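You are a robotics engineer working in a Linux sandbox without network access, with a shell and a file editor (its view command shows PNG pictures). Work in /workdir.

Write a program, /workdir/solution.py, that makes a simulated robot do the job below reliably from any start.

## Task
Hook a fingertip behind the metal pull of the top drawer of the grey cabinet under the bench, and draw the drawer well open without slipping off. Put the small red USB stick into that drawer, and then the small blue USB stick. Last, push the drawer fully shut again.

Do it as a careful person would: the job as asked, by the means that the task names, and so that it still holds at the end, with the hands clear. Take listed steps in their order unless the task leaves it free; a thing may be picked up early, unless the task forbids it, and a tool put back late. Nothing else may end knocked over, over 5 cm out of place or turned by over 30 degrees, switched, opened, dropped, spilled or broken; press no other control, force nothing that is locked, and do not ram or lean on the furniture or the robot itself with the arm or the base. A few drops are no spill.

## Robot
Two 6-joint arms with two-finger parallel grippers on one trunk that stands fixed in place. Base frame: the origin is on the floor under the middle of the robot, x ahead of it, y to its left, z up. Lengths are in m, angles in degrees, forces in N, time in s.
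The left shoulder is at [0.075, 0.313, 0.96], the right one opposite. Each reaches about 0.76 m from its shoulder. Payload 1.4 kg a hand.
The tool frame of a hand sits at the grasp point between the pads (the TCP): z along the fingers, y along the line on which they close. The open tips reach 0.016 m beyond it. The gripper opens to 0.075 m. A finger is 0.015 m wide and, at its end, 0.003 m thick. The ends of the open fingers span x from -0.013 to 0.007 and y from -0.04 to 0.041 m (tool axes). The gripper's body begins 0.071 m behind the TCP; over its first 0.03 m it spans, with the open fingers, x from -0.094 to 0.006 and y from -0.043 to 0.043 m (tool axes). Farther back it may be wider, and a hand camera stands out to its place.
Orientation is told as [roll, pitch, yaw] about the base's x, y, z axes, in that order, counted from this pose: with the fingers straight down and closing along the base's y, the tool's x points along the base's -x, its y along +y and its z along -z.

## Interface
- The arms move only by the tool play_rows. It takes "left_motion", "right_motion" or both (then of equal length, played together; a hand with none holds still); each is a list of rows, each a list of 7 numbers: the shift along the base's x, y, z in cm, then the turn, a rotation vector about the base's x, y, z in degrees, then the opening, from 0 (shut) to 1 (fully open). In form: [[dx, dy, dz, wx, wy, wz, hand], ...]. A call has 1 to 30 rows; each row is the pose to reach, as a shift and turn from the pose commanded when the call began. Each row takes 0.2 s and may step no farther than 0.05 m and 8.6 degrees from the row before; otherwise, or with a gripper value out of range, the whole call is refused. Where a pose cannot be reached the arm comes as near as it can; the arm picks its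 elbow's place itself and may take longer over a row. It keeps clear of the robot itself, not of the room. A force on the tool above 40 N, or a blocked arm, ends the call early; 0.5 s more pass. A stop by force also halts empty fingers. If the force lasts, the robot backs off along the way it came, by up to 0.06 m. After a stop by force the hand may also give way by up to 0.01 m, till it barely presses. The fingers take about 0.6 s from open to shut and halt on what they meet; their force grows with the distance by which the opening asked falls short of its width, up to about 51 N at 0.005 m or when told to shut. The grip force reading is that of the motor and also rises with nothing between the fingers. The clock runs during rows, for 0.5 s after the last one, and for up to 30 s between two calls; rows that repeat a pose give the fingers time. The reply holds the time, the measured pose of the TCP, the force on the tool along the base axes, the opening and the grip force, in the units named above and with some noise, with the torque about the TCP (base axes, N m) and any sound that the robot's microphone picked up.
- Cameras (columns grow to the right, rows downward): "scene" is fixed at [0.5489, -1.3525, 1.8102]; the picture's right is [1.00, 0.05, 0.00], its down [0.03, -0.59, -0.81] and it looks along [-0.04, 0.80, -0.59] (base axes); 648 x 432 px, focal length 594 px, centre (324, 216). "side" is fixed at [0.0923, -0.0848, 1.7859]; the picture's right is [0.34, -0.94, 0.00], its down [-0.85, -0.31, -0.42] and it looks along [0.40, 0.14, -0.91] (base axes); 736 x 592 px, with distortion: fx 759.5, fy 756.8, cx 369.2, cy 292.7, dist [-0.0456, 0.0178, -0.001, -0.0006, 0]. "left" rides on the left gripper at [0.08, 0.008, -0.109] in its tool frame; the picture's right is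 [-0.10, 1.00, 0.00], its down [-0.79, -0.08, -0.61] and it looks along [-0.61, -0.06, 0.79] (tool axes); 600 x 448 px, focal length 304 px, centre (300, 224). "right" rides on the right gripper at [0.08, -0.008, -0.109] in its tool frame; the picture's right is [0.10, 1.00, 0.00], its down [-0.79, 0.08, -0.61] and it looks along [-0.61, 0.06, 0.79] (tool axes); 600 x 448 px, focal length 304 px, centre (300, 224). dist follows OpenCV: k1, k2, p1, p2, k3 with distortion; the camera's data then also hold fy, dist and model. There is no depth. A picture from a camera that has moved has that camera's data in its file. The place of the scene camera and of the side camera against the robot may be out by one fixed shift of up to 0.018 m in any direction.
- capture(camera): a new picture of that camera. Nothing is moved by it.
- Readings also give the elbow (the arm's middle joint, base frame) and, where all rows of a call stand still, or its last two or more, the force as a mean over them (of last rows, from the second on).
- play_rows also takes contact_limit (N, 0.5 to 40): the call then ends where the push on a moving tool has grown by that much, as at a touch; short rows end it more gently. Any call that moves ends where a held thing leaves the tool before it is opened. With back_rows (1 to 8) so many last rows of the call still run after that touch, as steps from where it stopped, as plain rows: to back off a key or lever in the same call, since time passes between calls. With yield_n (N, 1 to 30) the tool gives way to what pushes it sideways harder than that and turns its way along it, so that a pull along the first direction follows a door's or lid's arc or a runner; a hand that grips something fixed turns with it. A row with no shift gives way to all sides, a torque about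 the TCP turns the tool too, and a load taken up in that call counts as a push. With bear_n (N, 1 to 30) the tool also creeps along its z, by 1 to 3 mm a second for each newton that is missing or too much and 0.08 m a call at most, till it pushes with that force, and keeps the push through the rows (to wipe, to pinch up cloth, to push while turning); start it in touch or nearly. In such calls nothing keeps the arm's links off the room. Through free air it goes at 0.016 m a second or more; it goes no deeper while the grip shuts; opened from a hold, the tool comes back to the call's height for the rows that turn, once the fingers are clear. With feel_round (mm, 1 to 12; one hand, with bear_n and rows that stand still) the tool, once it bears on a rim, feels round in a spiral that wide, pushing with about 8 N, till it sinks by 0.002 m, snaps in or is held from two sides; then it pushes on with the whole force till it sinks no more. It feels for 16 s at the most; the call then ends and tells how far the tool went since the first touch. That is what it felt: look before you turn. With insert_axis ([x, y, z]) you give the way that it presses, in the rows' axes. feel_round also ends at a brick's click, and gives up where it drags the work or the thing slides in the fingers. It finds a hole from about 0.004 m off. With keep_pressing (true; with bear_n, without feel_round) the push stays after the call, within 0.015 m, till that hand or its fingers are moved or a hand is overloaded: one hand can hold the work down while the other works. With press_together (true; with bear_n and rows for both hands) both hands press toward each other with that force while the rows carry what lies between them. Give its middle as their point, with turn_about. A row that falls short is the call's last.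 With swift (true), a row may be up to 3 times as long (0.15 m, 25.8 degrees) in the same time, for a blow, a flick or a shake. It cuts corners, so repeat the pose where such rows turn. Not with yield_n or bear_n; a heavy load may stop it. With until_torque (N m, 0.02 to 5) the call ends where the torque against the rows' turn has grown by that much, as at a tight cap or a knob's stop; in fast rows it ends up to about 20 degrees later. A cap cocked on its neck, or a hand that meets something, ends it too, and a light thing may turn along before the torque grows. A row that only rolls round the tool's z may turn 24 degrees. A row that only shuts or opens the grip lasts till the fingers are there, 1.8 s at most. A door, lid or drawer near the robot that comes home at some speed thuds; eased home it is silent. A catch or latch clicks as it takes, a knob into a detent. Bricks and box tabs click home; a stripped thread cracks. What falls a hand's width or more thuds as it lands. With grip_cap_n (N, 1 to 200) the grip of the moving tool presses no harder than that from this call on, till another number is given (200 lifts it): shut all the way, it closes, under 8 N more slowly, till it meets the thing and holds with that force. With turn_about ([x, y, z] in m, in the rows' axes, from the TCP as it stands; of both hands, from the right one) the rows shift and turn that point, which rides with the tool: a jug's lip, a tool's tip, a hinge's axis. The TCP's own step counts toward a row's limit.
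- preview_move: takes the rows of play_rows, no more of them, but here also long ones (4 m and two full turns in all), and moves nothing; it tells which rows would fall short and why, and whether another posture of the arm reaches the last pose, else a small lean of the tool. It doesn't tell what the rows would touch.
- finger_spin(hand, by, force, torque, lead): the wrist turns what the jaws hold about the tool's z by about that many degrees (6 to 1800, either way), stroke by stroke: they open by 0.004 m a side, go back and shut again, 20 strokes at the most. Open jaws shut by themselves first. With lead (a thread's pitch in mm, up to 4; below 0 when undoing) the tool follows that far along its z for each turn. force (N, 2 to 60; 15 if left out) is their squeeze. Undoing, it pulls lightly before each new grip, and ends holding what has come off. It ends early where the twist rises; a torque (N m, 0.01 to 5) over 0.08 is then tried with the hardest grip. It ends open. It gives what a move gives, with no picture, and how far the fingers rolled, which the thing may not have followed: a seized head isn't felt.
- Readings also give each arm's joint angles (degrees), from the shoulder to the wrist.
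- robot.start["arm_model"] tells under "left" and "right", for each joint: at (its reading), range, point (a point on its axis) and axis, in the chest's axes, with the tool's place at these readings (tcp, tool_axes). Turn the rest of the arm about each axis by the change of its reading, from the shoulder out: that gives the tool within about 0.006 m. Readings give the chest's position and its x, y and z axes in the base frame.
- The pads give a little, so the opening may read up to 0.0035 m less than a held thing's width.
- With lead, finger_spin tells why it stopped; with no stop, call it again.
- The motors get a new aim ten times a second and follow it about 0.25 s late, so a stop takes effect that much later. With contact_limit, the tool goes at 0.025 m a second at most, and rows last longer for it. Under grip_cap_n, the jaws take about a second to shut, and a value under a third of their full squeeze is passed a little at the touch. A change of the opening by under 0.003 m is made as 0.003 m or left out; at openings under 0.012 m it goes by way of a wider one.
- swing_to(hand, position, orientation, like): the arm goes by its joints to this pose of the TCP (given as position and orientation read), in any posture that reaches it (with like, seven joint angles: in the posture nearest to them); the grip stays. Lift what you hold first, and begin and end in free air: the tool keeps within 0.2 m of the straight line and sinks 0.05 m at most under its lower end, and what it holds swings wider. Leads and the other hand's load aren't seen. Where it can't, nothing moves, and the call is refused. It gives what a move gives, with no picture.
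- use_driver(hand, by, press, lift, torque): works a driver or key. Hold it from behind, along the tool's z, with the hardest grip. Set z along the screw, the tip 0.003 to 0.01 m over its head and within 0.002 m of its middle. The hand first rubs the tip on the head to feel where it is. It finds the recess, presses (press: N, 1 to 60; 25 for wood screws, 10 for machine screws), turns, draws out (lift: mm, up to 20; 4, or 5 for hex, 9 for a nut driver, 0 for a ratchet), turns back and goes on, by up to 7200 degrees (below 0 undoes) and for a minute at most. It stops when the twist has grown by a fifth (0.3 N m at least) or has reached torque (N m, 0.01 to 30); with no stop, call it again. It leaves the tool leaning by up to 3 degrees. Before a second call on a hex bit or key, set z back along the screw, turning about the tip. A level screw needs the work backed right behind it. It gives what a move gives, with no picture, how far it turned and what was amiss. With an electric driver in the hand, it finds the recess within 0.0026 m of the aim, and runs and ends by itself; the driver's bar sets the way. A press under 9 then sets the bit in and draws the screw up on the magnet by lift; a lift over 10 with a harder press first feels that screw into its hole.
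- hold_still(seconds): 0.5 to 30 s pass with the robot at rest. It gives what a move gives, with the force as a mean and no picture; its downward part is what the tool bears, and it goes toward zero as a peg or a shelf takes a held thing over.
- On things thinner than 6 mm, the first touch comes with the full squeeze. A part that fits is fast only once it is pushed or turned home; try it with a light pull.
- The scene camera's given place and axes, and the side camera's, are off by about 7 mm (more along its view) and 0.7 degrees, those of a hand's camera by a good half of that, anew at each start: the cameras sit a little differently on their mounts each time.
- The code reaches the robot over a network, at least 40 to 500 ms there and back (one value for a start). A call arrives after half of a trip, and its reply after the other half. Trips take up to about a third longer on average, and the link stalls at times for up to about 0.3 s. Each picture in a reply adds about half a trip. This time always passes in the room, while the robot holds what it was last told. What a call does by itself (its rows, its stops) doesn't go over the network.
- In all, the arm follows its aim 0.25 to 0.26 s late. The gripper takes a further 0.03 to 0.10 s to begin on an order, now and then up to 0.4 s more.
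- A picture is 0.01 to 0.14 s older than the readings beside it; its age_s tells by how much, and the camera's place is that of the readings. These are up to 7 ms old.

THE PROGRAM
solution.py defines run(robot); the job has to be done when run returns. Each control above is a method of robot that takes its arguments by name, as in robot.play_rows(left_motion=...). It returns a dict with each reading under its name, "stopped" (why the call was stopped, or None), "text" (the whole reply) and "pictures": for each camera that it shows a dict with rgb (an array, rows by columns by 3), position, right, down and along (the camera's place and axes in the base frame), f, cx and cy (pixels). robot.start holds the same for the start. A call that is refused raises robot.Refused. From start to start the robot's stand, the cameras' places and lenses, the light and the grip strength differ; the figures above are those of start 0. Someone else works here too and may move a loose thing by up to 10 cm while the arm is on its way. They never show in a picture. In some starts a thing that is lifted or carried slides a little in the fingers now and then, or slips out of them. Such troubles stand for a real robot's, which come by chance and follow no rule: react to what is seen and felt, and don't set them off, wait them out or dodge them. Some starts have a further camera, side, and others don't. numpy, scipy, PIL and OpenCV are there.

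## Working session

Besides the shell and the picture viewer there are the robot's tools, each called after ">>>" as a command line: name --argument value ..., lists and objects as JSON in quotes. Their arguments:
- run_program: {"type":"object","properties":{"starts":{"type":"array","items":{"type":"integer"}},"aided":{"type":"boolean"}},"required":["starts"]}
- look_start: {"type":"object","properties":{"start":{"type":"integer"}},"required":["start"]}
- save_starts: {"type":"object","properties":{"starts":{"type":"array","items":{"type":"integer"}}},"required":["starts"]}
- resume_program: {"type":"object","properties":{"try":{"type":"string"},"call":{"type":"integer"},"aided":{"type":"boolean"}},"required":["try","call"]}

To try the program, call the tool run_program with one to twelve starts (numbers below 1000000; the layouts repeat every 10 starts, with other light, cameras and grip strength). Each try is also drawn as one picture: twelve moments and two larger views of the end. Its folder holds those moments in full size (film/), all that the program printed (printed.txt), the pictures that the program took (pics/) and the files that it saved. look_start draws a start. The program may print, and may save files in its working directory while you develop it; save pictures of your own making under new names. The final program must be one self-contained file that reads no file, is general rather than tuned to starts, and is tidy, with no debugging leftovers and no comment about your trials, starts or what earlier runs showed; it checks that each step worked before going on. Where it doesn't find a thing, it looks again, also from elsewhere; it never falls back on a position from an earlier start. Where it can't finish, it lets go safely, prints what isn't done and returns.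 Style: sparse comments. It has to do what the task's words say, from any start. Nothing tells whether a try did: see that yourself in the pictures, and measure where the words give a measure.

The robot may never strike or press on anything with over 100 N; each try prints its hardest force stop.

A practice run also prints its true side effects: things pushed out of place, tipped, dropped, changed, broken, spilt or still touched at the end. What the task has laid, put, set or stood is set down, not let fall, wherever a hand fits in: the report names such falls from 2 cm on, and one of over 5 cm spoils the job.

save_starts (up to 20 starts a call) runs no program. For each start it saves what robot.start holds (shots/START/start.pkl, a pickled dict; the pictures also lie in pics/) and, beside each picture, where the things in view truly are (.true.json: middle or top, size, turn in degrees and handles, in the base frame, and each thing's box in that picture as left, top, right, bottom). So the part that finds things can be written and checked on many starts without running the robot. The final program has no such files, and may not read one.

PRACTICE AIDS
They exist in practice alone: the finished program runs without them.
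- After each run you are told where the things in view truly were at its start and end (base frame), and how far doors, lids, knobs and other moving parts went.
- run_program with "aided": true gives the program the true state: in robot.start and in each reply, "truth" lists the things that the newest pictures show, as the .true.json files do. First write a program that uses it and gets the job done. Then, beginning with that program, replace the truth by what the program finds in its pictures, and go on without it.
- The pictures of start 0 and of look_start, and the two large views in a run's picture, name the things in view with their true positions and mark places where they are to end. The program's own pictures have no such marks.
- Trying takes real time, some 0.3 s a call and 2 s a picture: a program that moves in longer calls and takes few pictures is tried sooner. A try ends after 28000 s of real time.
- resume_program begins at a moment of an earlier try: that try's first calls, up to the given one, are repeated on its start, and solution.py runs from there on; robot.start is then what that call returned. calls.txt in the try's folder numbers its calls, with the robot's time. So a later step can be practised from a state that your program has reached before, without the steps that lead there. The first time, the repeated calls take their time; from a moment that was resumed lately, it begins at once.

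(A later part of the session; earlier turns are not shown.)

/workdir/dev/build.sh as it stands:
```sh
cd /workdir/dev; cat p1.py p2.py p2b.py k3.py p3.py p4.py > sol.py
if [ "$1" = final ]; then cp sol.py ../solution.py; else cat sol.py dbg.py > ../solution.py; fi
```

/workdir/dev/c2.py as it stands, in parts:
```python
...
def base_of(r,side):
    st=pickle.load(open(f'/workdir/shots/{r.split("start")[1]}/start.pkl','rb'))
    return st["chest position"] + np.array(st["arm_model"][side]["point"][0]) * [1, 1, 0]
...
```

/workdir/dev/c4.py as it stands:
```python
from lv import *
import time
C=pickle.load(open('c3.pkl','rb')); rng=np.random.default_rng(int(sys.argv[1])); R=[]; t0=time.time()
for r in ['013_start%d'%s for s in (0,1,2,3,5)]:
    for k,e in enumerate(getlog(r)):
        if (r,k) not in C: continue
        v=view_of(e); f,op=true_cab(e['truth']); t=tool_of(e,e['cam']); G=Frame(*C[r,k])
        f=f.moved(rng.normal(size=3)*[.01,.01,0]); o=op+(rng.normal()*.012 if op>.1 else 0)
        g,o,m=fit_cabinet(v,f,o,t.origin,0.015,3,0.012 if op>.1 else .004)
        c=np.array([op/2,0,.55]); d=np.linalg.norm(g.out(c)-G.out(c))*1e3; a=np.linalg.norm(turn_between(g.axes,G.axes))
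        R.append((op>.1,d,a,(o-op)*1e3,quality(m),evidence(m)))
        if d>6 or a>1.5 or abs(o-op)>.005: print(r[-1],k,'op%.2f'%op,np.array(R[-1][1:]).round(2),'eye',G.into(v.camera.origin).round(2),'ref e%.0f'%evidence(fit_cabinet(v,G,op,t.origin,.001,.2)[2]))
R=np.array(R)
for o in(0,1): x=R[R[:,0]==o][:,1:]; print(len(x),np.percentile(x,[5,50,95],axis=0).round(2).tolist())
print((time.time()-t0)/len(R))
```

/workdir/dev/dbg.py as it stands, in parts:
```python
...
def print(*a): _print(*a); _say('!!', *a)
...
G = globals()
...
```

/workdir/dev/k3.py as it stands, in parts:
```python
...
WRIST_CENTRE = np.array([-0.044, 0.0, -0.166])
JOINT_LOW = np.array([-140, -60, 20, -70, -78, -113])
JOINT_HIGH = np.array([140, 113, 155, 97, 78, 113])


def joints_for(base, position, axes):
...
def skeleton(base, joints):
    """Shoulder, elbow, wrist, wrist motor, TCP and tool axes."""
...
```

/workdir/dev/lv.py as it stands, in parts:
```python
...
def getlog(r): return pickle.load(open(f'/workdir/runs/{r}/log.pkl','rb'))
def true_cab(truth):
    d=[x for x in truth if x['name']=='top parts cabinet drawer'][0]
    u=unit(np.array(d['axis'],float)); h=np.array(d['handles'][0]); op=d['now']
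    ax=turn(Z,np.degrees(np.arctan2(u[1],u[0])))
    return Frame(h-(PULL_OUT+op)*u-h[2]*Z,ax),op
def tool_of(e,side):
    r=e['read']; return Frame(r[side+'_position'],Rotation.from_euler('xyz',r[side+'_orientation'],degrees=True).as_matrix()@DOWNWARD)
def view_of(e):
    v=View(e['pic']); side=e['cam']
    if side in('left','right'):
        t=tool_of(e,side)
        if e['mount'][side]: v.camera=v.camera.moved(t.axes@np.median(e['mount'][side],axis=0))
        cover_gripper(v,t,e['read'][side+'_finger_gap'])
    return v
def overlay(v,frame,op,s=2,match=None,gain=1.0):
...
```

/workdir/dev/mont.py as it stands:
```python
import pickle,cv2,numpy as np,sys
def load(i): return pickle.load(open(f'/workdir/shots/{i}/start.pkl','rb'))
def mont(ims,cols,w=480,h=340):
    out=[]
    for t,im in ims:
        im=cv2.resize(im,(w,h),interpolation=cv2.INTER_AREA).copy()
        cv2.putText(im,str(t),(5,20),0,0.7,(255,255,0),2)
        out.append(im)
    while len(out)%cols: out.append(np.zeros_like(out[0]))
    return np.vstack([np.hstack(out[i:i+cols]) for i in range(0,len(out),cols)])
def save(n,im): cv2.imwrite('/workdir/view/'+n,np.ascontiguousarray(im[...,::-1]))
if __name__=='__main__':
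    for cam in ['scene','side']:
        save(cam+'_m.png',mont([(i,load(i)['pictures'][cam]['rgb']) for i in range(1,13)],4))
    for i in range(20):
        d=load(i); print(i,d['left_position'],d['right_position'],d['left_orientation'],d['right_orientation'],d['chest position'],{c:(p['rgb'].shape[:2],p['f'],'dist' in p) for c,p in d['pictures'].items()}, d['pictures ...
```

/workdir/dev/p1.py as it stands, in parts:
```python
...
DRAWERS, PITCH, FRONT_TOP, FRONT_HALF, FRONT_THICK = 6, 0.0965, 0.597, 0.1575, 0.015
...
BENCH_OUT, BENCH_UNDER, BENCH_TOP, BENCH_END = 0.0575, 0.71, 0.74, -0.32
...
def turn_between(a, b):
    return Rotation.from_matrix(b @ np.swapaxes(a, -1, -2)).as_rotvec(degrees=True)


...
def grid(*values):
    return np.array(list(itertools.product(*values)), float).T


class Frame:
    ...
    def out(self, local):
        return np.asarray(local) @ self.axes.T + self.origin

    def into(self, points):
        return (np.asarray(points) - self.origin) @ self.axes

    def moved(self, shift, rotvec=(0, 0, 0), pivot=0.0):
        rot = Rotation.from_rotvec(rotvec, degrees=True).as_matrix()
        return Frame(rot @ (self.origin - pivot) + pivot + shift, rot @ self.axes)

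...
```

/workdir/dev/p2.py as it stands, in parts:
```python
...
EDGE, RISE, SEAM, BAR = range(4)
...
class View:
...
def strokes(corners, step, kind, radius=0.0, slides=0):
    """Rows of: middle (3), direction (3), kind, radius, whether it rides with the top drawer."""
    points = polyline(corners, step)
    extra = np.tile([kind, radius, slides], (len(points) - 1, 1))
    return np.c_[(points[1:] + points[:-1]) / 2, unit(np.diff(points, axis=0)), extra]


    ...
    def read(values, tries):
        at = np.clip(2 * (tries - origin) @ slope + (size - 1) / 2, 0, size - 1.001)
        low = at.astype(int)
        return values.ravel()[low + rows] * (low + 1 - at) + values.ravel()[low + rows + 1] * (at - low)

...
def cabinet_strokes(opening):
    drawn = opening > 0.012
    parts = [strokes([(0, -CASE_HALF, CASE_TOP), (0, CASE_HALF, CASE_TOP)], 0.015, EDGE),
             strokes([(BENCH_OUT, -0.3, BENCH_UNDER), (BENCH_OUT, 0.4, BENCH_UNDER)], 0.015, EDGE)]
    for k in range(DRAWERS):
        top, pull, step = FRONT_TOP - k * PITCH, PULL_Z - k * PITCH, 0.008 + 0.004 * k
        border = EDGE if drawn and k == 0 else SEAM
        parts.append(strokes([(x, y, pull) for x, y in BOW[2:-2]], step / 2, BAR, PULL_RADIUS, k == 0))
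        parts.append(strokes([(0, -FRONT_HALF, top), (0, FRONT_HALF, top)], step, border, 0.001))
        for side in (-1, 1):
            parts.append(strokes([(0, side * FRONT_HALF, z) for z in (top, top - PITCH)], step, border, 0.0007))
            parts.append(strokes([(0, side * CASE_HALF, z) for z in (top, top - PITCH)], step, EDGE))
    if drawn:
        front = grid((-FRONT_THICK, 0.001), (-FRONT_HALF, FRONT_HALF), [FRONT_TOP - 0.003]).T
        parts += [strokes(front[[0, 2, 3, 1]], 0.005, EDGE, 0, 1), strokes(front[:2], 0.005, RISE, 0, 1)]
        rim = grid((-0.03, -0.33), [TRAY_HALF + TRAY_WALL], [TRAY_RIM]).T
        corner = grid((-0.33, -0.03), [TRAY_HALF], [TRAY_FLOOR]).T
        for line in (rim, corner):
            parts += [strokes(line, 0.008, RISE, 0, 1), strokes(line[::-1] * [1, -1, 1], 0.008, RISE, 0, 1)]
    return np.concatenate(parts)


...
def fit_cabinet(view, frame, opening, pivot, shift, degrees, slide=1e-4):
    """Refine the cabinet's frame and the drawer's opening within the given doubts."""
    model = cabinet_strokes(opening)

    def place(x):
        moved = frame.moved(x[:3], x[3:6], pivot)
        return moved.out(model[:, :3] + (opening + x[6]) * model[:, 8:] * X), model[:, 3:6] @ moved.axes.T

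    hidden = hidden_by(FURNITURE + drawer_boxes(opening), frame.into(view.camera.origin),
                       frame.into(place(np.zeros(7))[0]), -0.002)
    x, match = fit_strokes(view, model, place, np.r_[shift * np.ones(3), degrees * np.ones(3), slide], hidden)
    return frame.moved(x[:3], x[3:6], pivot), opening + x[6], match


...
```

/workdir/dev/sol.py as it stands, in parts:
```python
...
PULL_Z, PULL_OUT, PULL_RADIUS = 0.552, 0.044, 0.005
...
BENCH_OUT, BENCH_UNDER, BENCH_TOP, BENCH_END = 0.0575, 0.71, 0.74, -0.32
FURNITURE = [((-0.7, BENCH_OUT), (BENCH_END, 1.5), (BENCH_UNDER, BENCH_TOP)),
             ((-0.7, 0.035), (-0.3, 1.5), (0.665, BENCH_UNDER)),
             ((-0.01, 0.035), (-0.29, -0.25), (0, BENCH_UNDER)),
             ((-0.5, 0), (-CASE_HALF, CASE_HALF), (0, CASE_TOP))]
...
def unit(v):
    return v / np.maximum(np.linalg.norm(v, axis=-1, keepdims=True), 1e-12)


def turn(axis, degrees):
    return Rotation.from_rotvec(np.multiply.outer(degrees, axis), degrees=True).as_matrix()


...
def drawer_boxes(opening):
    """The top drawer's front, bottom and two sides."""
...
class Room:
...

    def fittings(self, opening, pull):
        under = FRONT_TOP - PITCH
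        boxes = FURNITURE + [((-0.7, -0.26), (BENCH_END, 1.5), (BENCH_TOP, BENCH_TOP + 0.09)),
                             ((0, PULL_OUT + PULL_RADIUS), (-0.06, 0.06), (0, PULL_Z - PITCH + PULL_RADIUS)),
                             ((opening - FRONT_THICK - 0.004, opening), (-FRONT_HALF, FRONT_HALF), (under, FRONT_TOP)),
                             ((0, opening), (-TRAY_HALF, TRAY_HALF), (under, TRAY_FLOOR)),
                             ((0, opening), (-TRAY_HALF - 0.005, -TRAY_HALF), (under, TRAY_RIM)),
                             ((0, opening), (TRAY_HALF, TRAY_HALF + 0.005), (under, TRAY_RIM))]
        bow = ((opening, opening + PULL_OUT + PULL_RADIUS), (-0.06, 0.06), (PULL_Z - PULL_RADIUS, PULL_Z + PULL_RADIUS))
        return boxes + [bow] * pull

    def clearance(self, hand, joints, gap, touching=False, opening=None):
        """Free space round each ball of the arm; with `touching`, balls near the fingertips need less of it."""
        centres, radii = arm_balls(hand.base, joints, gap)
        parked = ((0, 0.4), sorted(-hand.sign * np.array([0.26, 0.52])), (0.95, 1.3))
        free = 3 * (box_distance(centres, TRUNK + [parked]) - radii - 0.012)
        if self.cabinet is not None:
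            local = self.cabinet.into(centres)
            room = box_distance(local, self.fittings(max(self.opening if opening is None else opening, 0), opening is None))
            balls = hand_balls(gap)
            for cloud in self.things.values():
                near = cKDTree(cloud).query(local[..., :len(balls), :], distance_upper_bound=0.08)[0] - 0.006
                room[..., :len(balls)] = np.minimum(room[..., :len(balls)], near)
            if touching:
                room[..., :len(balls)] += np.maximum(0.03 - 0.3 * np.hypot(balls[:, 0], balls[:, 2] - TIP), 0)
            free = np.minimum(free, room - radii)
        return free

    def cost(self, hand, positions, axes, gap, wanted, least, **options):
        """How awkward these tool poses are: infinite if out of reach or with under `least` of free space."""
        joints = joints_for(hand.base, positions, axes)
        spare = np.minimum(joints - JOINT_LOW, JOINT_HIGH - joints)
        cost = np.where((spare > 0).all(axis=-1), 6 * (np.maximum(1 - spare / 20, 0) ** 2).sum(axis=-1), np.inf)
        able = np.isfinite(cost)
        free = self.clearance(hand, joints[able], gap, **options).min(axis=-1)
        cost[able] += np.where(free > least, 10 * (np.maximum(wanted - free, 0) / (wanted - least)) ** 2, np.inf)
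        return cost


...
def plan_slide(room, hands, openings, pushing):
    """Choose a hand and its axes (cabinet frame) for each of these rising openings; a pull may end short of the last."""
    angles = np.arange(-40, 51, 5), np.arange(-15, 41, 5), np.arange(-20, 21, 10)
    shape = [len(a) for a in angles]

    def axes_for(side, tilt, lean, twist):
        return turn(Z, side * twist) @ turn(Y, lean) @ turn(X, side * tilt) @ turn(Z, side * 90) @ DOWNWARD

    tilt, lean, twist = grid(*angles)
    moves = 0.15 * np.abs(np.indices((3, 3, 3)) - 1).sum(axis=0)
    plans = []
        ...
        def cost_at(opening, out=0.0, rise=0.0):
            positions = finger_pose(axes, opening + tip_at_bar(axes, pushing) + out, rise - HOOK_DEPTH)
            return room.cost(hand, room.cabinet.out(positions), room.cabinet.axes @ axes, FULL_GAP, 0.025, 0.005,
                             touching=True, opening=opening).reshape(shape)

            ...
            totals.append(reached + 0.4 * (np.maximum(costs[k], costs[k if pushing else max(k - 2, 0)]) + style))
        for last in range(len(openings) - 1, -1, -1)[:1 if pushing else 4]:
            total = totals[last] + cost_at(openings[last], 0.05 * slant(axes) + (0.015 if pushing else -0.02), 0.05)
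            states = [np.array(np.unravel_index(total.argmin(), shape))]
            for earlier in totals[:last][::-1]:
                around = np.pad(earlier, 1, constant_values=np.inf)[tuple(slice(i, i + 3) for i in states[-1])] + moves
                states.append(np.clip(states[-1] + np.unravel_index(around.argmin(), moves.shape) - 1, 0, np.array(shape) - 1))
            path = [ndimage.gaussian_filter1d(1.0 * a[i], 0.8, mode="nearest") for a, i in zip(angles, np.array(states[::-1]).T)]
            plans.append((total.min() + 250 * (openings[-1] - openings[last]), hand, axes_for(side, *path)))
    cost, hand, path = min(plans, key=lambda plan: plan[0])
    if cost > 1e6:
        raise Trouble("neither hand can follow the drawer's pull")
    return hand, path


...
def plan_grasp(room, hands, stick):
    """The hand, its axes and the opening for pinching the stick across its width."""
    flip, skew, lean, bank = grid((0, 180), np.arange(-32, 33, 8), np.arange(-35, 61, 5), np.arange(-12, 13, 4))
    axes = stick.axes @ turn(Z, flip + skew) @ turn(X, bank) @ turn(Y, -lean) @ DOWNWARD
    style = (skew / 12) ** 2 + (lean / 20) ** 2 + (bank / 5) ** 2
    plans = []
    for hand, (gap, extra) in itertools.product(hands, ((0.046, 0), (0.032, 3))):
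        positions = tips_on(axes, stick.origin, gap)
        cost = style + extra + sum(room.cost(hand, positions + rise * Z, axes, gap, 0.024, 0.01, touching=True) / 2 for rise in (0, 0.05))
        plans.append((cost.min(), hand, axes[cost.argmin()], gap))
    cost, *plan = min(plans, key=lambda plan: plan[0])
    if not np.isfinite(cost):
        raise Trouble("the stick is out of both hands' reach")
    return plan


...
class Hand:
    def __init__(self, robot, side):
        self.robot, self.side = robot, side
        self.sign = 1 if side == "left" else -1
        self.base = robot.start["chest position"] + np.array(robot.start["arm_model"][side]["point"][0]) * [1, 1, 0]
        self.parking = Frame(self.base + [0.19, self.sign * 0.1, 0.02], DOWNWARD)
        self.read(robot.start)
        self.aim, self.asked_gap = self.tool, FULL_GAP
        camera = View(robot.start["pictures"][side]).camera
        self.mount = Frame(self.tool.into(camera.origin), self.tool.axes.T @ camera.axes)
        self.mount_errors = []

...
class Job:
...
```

```bash
cd /workdir/dev && python3 - <<'EOF'
from lv import *
C=pickle.load(open('c3.pkl','rb')); ims=[]
for r,k in (('013_start0',17),):
    e=getlog(r)[k]; v=view_of(e); f,op=true_cab(e['truth']); t=tool_of(e,e['cam']); G=Frame(*C[r,k])
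    for sl in (1e-4,.012):
        g,o,m=fit_cabinet(v,G,op,t.origin,.001,.2,sl); print(o-op)
        ims.append((str(sl),overlay(v,g,o,3,m,1.8)[:960,200:1700]))
save('a.png',mont(ims,2,1000,640))
EOF
```

```text
3.41561930444767e-05
-0.013755282091255094
```

View /workdir/view/a.png

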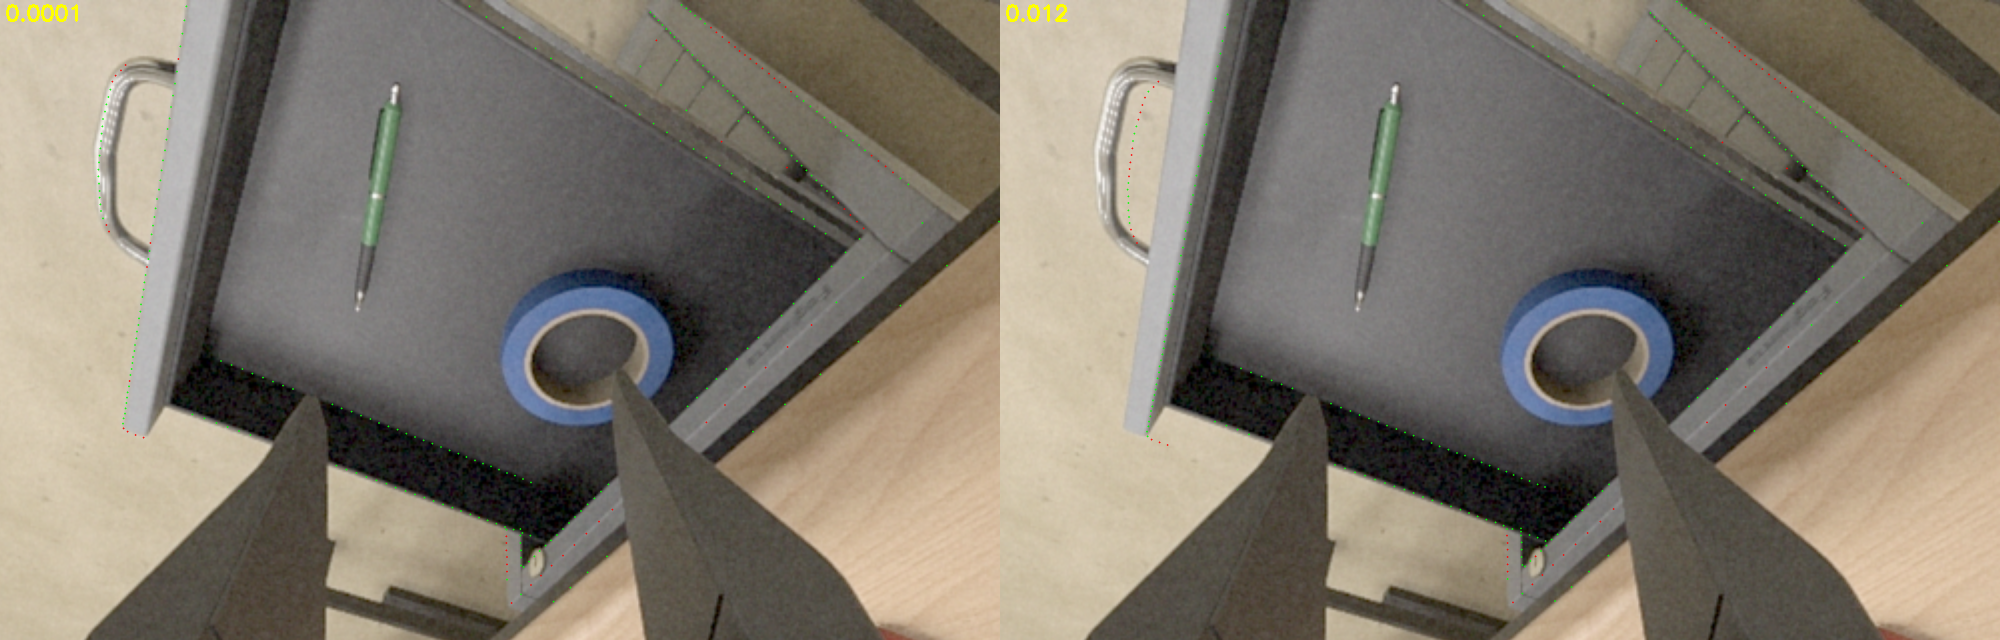

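```bash
cd /workdir/dev && sed -i 's/frame.into(place(np.zeros(7))\[0\]), -0.002)/frame.into(place(np.zeros(7))[0]) + 0.002 * Z, -0.002)/' p2.py && sh build.sh && (python3 c4.py 0 > a.txt & python3 c4.py 1 > b.txt; wait; tail -n 22 a.txt; wc -l b.txt; tail -n 3 b.txt)
```

```text
0 18 op0.30 [ 22.28   3.21 -10.01   0.36  55.72] eye [ 0.27 -0.05  0.97] ref e100
0 20 op0.30 [35.26  1.85 15.84  0.41 60.31] eye [ 0.27 -0.04  0.95] ref e86
0 23 op0.30 [ 38.91   0.6   40.4    0.52 110.34] eye [ 0.28 -0.04  0.93] ref e111
0 33 op0.30 [ 5.91  0.74  6.17  0.51 91.54] eye [0.22 0.05 0.91] ref e83
1 15 op0.00 [24.6   0.98  1.05  0.35 22.34] eye [ 0.09 -0.13  0.63] ref e32
1 33 op0.30 [ 5.82  1.36  6.28  0.51 98.27] eye [0.21 0.1  0.91] ref e95
2 20 op0.29 [13.78  1.45 14.73  0.49 89.32] eye [0.19 0.09 0.88] ref e65
2 25 op0.29 [10.17  0.67  7.46  0.6  98.46] eye [0.19 0.   0.94] ref e93
3 18 op0.00 [14.94  1.42  0.73  0.44 31.16] eye [ 0.08 -0.13  0.59] ref e30
3 22 op0.31 [ 16.42   0.88  18.1    0.52 107.09] eye [ 0.2  -0.06  0.94] ref e117
5 16 op0.28 [  7.76   0.25  -3.6    0.63 126.38] eye [ 0.25 -0.11  0.9 ] ref e120
5 23 op0.28 [36.06  1.4  21.59  0.51 86.76] eye [0.21 0.04 0.87] ref e79
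5 24 op0.28 [ 2.02  0.73  6.52  0.55 89.43] eye [0.22 0.05 0.86] ref e77
5 29 op0.28 [ 5.42  2.02  4.45  0.56 67.68] eye [0.16 0.03 0.85] ref e39
5 32 op0.28 [13.29  0.7   3.42  0.53 70.16] eye [ 0.15 -0.12  0.82] ref e55
81 [[0.45, 0.05, -1.18, 0.44, 47.89], [1.09, 0.16, -0.22, 0.56, 141.82], [3.05, 0.46, 1.99, 0.66, 183.81]]
95 [[0.52, 0.14, -1.37, 0.48, 69.42], [1.69, 0.43, 2.0, 0.55, 107.09], [14.57, 1.37, 9.64, 0.61, 153.46]]
0.1334584585644982
23 b.txt
81 [[0.42, 0.03, -1.15, 0.43, 47.25], [1.09, 0.17, -0.14, 0.56, 141.87], [3.19, 0.5, 2.15, 0.66, 183.68]]
95 [[0.59, 0.15, -7.25, 0.47, 69.58], [1.82, 0.45, 2.02, 0.55, 106.67], [19.4, 1.59, 7.27, 0.62, 155.23]]
0.12788371470841495
```

```bash
cd /workdir/dev && python3 - <<'EOF'
s=open('p2.py').read()
s=s.replace("strokes([(BENCH_OUT, -0.3, BENCH_UNDER), (BENCH_OUT, 0.4, BENCH_UNDER)], 0.015, EDGE)","strokes([(BENCH_OUT, 0.4, BENCH_UNDER), (BENCH_OUT, -0.3, BENCH_UNDER)], 0.015, RISE)")
s=s.replace("""        border = EDGE if drawn and k == 0 else SEAM
""","""        border = RISE if drawn and k == 0 else SEAM
""")
s=s.replace("strokes([(0, -FRONT_HALF, top), (0, FRONT_HALF, top)], step, border, 0.001)","strokes([(0, FRONT_HALF, top), (0, -FRONT_HALF, top)], step, border, 0.001)")
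s=s.replace("for z in (top, top - PITCH)], step, border, 0.0007)","for z in (top - PITCH, top)[::side]], step, border, 0.0007)")
s=s.replace("grid((-FRONT_THICK, 0.001), (-FRONT_HALF, FRONT_HALF), [FRONT_TOP - 0.003]).T","grid((-FRONT_THICK, 0), (-FRONT_HALF, FRONT_HALF), [FRONT_TOP]).T + [0.002, 0, -0.003]")
open('p2.py','w').write(s)
EOF
sh build.sh; python3 c4.py 0 > a.txt &
cat > c5.py <<'EOF'
from lv import *
from c2 import base_of
C=pickle.load(open('c3.pkl','rb')); rng=np.random.default_rng(0)
def bent(base,p,o): return Frame(*skeleton(base,joints_for(base,p.origin,p.axes)+o)[4:])
D={}
for r in ['013_start%d'%s for s in (0,1,2,3,5)]:
    D[r]=[]
    for k,e in enumerate(getlog(r)):
        if (r,k) not in C: continue
        f,op=true_cab(e['truth']); t=tool_of(e,e['cam']); G=Frame(*C[r,k])
        D[r].append((int(e['cam']=='right'),base_of(r,e['cam']),t,Frame(t.into(G.origin),t.axes.T@G.axes),f,op,'open_drawer' in e['who'][-2]))
A=np.array([.04,0,.55])
for sig in ([1,1.5,2,3,2.5,2],):
 for n in (0,1,2,3,6):
  E=[]
  for r,obs in D.items():
   for rep in range(3):
    f0=obs[0][4]; f0=f0.moved(rng.normal(size=3)*[.015,.015,0],rng.normal()*.7*Z,f0.origin)
    use=[]
    for h in(0,1): c=[o for o in obs if o[0]==h and o[5]<.01 and not o[6]]; use+=[c[i] for i in rng.permutation(len(c))[:n]]
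    cab=lambda x:f0.moved(np.r_[x[:2]*.015,0],x[2]*Z*.8,f0.origin)
    off=lambda x,h:x[3+6*h:9+6*h]*sig
    def res(x):
        c=cab(x); o=[x]
        for h,b,t,s,*_ in use:
            T=bent(b,t,off(x,h)); o+=[(T.out(s.out(A))-c.out(A))/.003,turn_between(c.axes,T.axes@s.axes)/.5]
        return np.concatenate(o)
    x=least_squares(res,np.zeros(15),loss='soft_l1',f_scale=2).x; c=cab(x)
    for h,b,t,s,f,op,near in obs:
        T=bent(b,t,off(x,h)); E.append((2 if near else op>.1,np.linalg.norm(c.into(T.origin)-s.into(np.zeros(3)))*1e3,np.linalg.norm(turn_between(c.axes,T.axes@s.axes)),np.linalg.norm(c.origin-f.origin)*1e3))
  E=np.array(E); print(n,[np.percentile(E[E[:,0]==k][:,1:3],[50,95],axis=0).T.round(1).tolist() for k in(0,1,2)],np.percentile(E[:,3],[50,95]))
EOF
python3 c5.py; wait; wc -l a.txt; tail -n 3 a.txt
```

```text
0 [[[19.1, 40.3], [3.0, 5.8]], [[18.5, 42.2], [2.9, 5.1]], [[22.5, 40.9], [2.6, 5.5]]] [16.008 39.239]
1 [[[2.9, 7.0], [0.5, 1.1]], [[3.6, 7.9], [0.7, 1.3]], [[5.7, 10.5], [0.8, 1.4]]] [ 4.833 10.347]
2 [[[2.1, 4.8], [0.4, 0.8]], [[2.8, 7.0], [0.5, 1.1]], [[4.3, 7.1], [0.7, 1.0]]] [ 3.795 11.57 ]
3 [[[2.0, 3.9], [0.3, 0.7]], [[2.5, 5.4], [0.5, 1.0]], [[4.6, 7.1], [0.5, 1.0]]] [ 3.364 14.401]
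6 [[[1.7, 2.9], [0.2, 0.5]], [[2.4, 5.0], [0.4, 0.9]], [[3.3, 7.0], [0.5, 1.0]]] [ 3.72  15.862]
18 a.txt
81 [[0.46, 0.04, -1.17, 0.44, 46.69], [1.07, 0.16, -0.23, 0.56, 141.01], [3.59, 0.5, 2.25, 0.66, 182.38]]
95 [[0.45, 0.2, -2.95, 0.46, 71.3], [1.61, 0.53, 0.53, 0.53, 101.37], [5.58, 1.49, 3.07, 0.6, 150.3]]
0.11852368983355435
```

```bash
cd /workdir/dev && grep -E "PIC|!!" ../runs/012_start0/trace.txt | tail -12 | cut -c1-150; python3 - <<'EOF'
s=open('k3.py').read()
s=s.replace("""JOINT_LOW = np.array([-140, -60, 20, -70, -78, -113])
JOINT_HIGH = np.array([140, 113, 155, 97, 78, 113])
""","""JOINT_LOW = np.array([-140, -60, 12, -70, -80, -114])
JOINT_HIGH = np.array([140, 114, 155, 98, 80, 114])
JOINT_EASE = np.array([20, 12, 22, 14, 14, 8])
""")
open('k3.py','w').write(s)
s=open('p3.py').read()
a=s.index("    def fittings"); b=s.index("    def clearance")
s=s[:a]+'''    def fittings(self, opening, with_pull):
        clutter = ((-0.7, -0.24), (BENCH_END, 1.5), (BENCH_TOP, BENCH_TOP + 0.09))
        lower_pulls = ((0, PULL_OUT + PULL_RADIUS), (-0.06, 0.06), (0, PULL_Z - PITCH + PULL_RADIUS))
        pull = ((opening, opening + PULL_OUT + PULL_RADIUS), (-0.06, 0.06), (PULL_Z - PULL_RADIUS, PULL_Z + PULL_RADIUS))
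        return FURNITURE + drawer_boxes(opening) + [clutter, lower_pulls] + [pull] * with_pull

'''+s[b:]
s=s.replace("""        spare = np.minimum(joints - JOINT_LOW, JOINT_HIGH - joints)
        cost = np.where((spare > 0).all(axis=-1), 6 * (np.maximum(1 - spare / 20, 0) ** 2).sum(axis=-1), np.inf)
""","""        spare = np.minimum(joints - np.maximum(hand.offsets, 0) - JOINT_LOW, JOINT_HIGH - joints + hand.offsets)
        cost = np.where((spare > 0).all(axis=-1), 6 * (np.maximum(1 - spare / JOINT_EASE, 0) ** 2).sum(axis=-1), np.inf)
""")
s=s.replace("angles = np.arange(-40, 51, 5), np.arange(-15, 41, 5), np.arange(-20, 21, 10)","angles = np.arange(-40, 61, 5), np.arange(-15, 46, 5), np.arange(-20, 21, 10)")
s=s.replace("FULL_GAP, 0.025, 0.005,","FULL_GAP, 0.03 + 0.015 * pushing, 0.008,")
s=s.replace("""    style = (skew / 12) ** 2 + (lean / 20) ** 2 + (bank / 5) ** 2
""","""    style = (skew / 10) ** 2 + (lean / 25) ** 2 + (np.maximum(lean - 25, 0) / 6) ** 2 + (bank / 5) ** 2
""")
s=s.replace("""        plans.append((cost.min(), hand, axes[cost.argmin()], gap))""","""        plans.append((cost.min(), hand, axes[cost.argmin()], gap)); DBG.append((cost.min(), hand.side, [a[cost.argmin()] for a in (flip, skew, lean, bank)], joints_for(hand.base, positions, axes)[cost.argmin()].round()))""")
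s=s.replace("""            plans.append((total.min() + 250""","""            DBG.append((total.min() + 250 * (openings[-1] - openings[last]), hand.side, side, last, np.array(path).T[::4].round().tolist()))
            plans.append((total.min() + 250""")
s=s.replace("        self.read(robot.start)\n","        self.offsets = np.zeros(6)\n        self.read(robot.start)\n")
open('p3.py','w').write("DBG = []\n"+s)
EOF
sh build.sh; cat > t11.py <<'EOF'
from lv import *
import sol
class Rb: pass
def setup(i):
    rb=Rb(); rb.start=pickle.load(open(f'/workdir/shots/{i}/start.pkl','rb')); job=Job(rb)
    p,h=[((0.615,0.049),225),((0.58,0.085),225),((0.438,-0.156),135)][i%10%3]
    ax=turn(Z,h); job.room.cabinet=Frame(np.r_[p,0]-PULL_OUT*ax[:,0],ax); return job
def best():
    b=min(DBG,key=lambda d:d[0]); DBG.clear(); return b
if __name__=='__main__':
  for i in range(3):
    job=setup(i); room=job.room; c0=room.cabinet
    for push in (False,True):
        for d in (0,.02,.035):
            room.cabinet=c0.moved(d*unit((c0.origin-job.hands[0].base)*[1,1,0]))
            try: plan_slide(room,job.hands,np.arange(0,.33,.02),push)
            except Trouble: pass
            b=best(); print(i,push,d,round(b[0],1),*b[1:]) if d==0 or i==0 else 0
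    room.cabinet=c0; room.opening=.32
    for y in(-.05,-.15):
        plan_grasp(room,job.hands,Frame(c0.out([-.0585,y,.74]),c0.axes)); b=best(); print('  grasp',round(b[0],1),b[1],np.array(b[2]),b[3])
    if i<2:
      for x in np.arange(-.16,.041,.025):
        row=[]
        for y in np.arange(-.25,.06,.025):
            try: plan_grasp(room,job.hands,Frame(c0.out([x,y,.74]),c0.axes))
            except Trouble: pass
            b=best(); row.append('%3.0f%s%-3.0f'%(b[0],b[1][0],b[2][2]) if np.isfinite(b[0]) else '   -   ')
        print('%5.2f'%x,''.join(row))
EOF
python3 t11.py
```

```text
152 PIC 39 side ['views', '<genexpr>', 'fixed_views'] [0.3004, [0.471, 0.036, 0.52], [0.496, 0.268, 0.744]]
155 PIC 40 left ['find_stick', 'look_from', 'look'] [0.3004, [0.471, 0.036, 0.52], [0.496, 0.268, 0.744]]
157 PIC 41 left ['pick', 'sight', 'look'] [0.3004, [0.471, 0.036, 0.52], [0.496, 0.268, 0.744]]
162 PIC 42 left ['pick', 'sight', 'look'] [0.3004, [0.471, 0.036, 0.52], [0.496, 0.268, 0.744]]
170 PIC 43 left ['pick', 'sight', 'look'] [0.3004, [0.471, 0.036, 0.52], [0.496, 0.268, 0.744]]
!! Trouble: no free spot in the drawer is within reach
!! Trouble: no free spot in the drawer is within reach
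!! Trouble: no free spot in the drawer is within reach
!! Trouble: no free spot in the drawer is within reach
!! Trouble: no free spot in the drawer is within reach
!! Trouble: no free spot in the drawer is within reach
!! Not done: put the blue stick in, shut the drawer
0 False 0 22.2 left 1 16 [[45.0, 30.0, 0.0], [39.0, 15.0, 0.0], [35.0, 10.0, 0.0], [36.0, 10.0, 0.0], [40.0, 5.0, 0.0]]
0 False 0.02 54.4 left 1 16 [[50.0, 25.0, 0.0], [49.0, 16.0, 0.0], [45.0, 15.0, 0.0], [45.0, 11.0, 0.0], [45.0, 1.0, 0.0]]
0 False 0.035 1000000000.1 right 1 16 [[-4.0, 6.0, -20.0], [15.0, 25.0, -10.0], [10.0, 15.0, 0.0], [10.0, 10.0, 0.0], [10.0, 10.0, 0.0]]
0 True 0 15.4 left 1 16 [[44.0, 24.0, 0.0], [35.0, 10.0, 0.0], [35.0, 10.0, 0.0], [39.0, 10.0, 0.0], [40.0, -4.0, 0.0]]
0 True 0.02 39.1 left 1 16 [[54.0, 15.0, 7.0], [45.0, 10.0, 0.0], [45.0, 10.0, 0.0], [45.0, 9.0, 0.0], [45.0, -4.0, 0.0]]
0 True 0.035 1000000000.0 right 1 16 [[11.0, 21.0, -17.0], [11.0, 20.0, -0.0], [5.0, 10.0, 0.0], [5.0, 10.0, 0.0], [5.0, 10.0, 0.0]]
  grasp 8.2 left [180.  -8.  35.  -8.] [-17.  72.  32.  49.  24. -51.]
  grasp 0.6 left [180.   0.  15.   0.] [ -8.  69.  34.  68.  12. -52.]
-0.16   1l25   1l25   1l25   2l25   4l30   6l35  10l35  16l40  25l45    -      -      -      -   
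-0.14   0l10   0l15   1l20   1l25   2l25   4l30   7l35  12l35  18l40  28l45    -      -      -   
-0.11   0l5    0l10   0l15   1l20   1l25   3l30   5l30   8l35  14l40  21l40  33l45    -      -   
-0.09   0l0    0l5    0l10   0l15   1l25   2l25   3l-25  5l-25 11l35  17l40  27l45    -      -   
-0.06   0l0    0l0    0l5    0l10   1l20   1l25   2l-25  4l-20  8l35  14l-25 21l40  33l45    -   
-0.04   0l0    0l0    0l0    0l5    0l10   1l20   1l-20  3l-25  5l-30  9l-25 18l40  27l45  39l50 
-0.01   0l0    0l0    0l0    0l0    0l5    0l15   1l-15  2l-25  2l-30  6l-30 14l35  23l40  34l45 
 0.01   0l0    0l0    0l0    0l0    0l0    0l10   1l20   1l-20  2l-20  5l-30 10l-35 17l-35 27r50 
 0.04   0l0    0l0    0l0    0l0    0l0    0l5    0l-10  0l-10  1l-15  4l-25  7l-35 12l-35 17r45 
1 False 0 10.2 left 1 16 [[25.0, 29.0, 0.0], [24.0, 15.0, 0.0], [20.0, 10.0, 0.0], [21.0, 10.0, 0.0], [29.0, 10.0, 0.0]]
1 True 0 5.2 left 1 16 [[25.0, 29.0, 0.0], [25.0, 11.0, 0.0], [25.0, 10.0, 0.0], [25.0, 10.0, 0.0], [25.0, 1.0, 0.0]]
  grasp 1.9 left [  0.   8. -25.   0.] [-22.  75.  31.  68.  24. 106.]
  grasp 0.0 left [180.   0.   5.   0.] [ -2.  65.  41.  70.   4. -47.]
-0.16   1l25   1l25   1l25   1l25   1l25   2l25   4l30   6l35  11l35  16l40  25l45    -      -   
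-0.14   0l10   0l10   0l10   0l15   1l20   1l25   2l25   4l30   7l35  12l35  18l40  28l45    -   
-0.11   0l0    0l0    0l5    0l10   0l15   1l20   1l25   3l30   5l30   8l35  14l40  21l40  33l45 
-0.09   0l0    0l0    0l0    0l5    0l10   0l15   1l25   2l25   3l-25  5l-25 11l35  17l40  27l45 
-0.06   0l0    0l0    0l0    0l0    0l5    0l10   1l20   1l25   2l-25  4l-20  8l35  14l-25 21l40 
-0.04   0l0    0l0    0l0    0l0    0l0    0l5    0l15   1l20   1l-20  3l-25  5l-30  9l-25 18l40 
-0.01   0l0    0l0    0l0    0l0    0l0    0l0    0l5    0l15   1l-15  2l-25  2l-30  5l-30 14l35 
 0.01   0l0    0l0    0l0    0l0    0l0    0l0    0l0    0l10   1l20   1l-20  2l-20  4l-30 10l-35
 0.04   0l0    0l0    0l0    0l0    0l0    0l0    0l0    0l5    0l-10  0l-10  1l-15  4l-25  7l-35
2 False 0 14.4 right -1 16 [[-10.0, 24.0, -10.0], [-0.0, 11.0, -0.0], [5.0, 10.0, 0.0], [4.0, 9.0, -3.0], [-5.0, -9.0, -10.0]]
2 True 0 8.1 right -1 16 [[0.0, 24.0, 0.0], [0.0, 10.0, 0.0], [0.0, 10.0, 0.0], [-0.0, 5.0, 0.0], [-5.0, -14.0, 0.0]]
  grasp 0.1 right [180.   0.   5.   0.] [10. 68. 36. 73. -4. 55.]
  grasp 2.3 right [  0.   0. -25.  -4.] [  28.   75.   31.   63.  -23. -108.]
```

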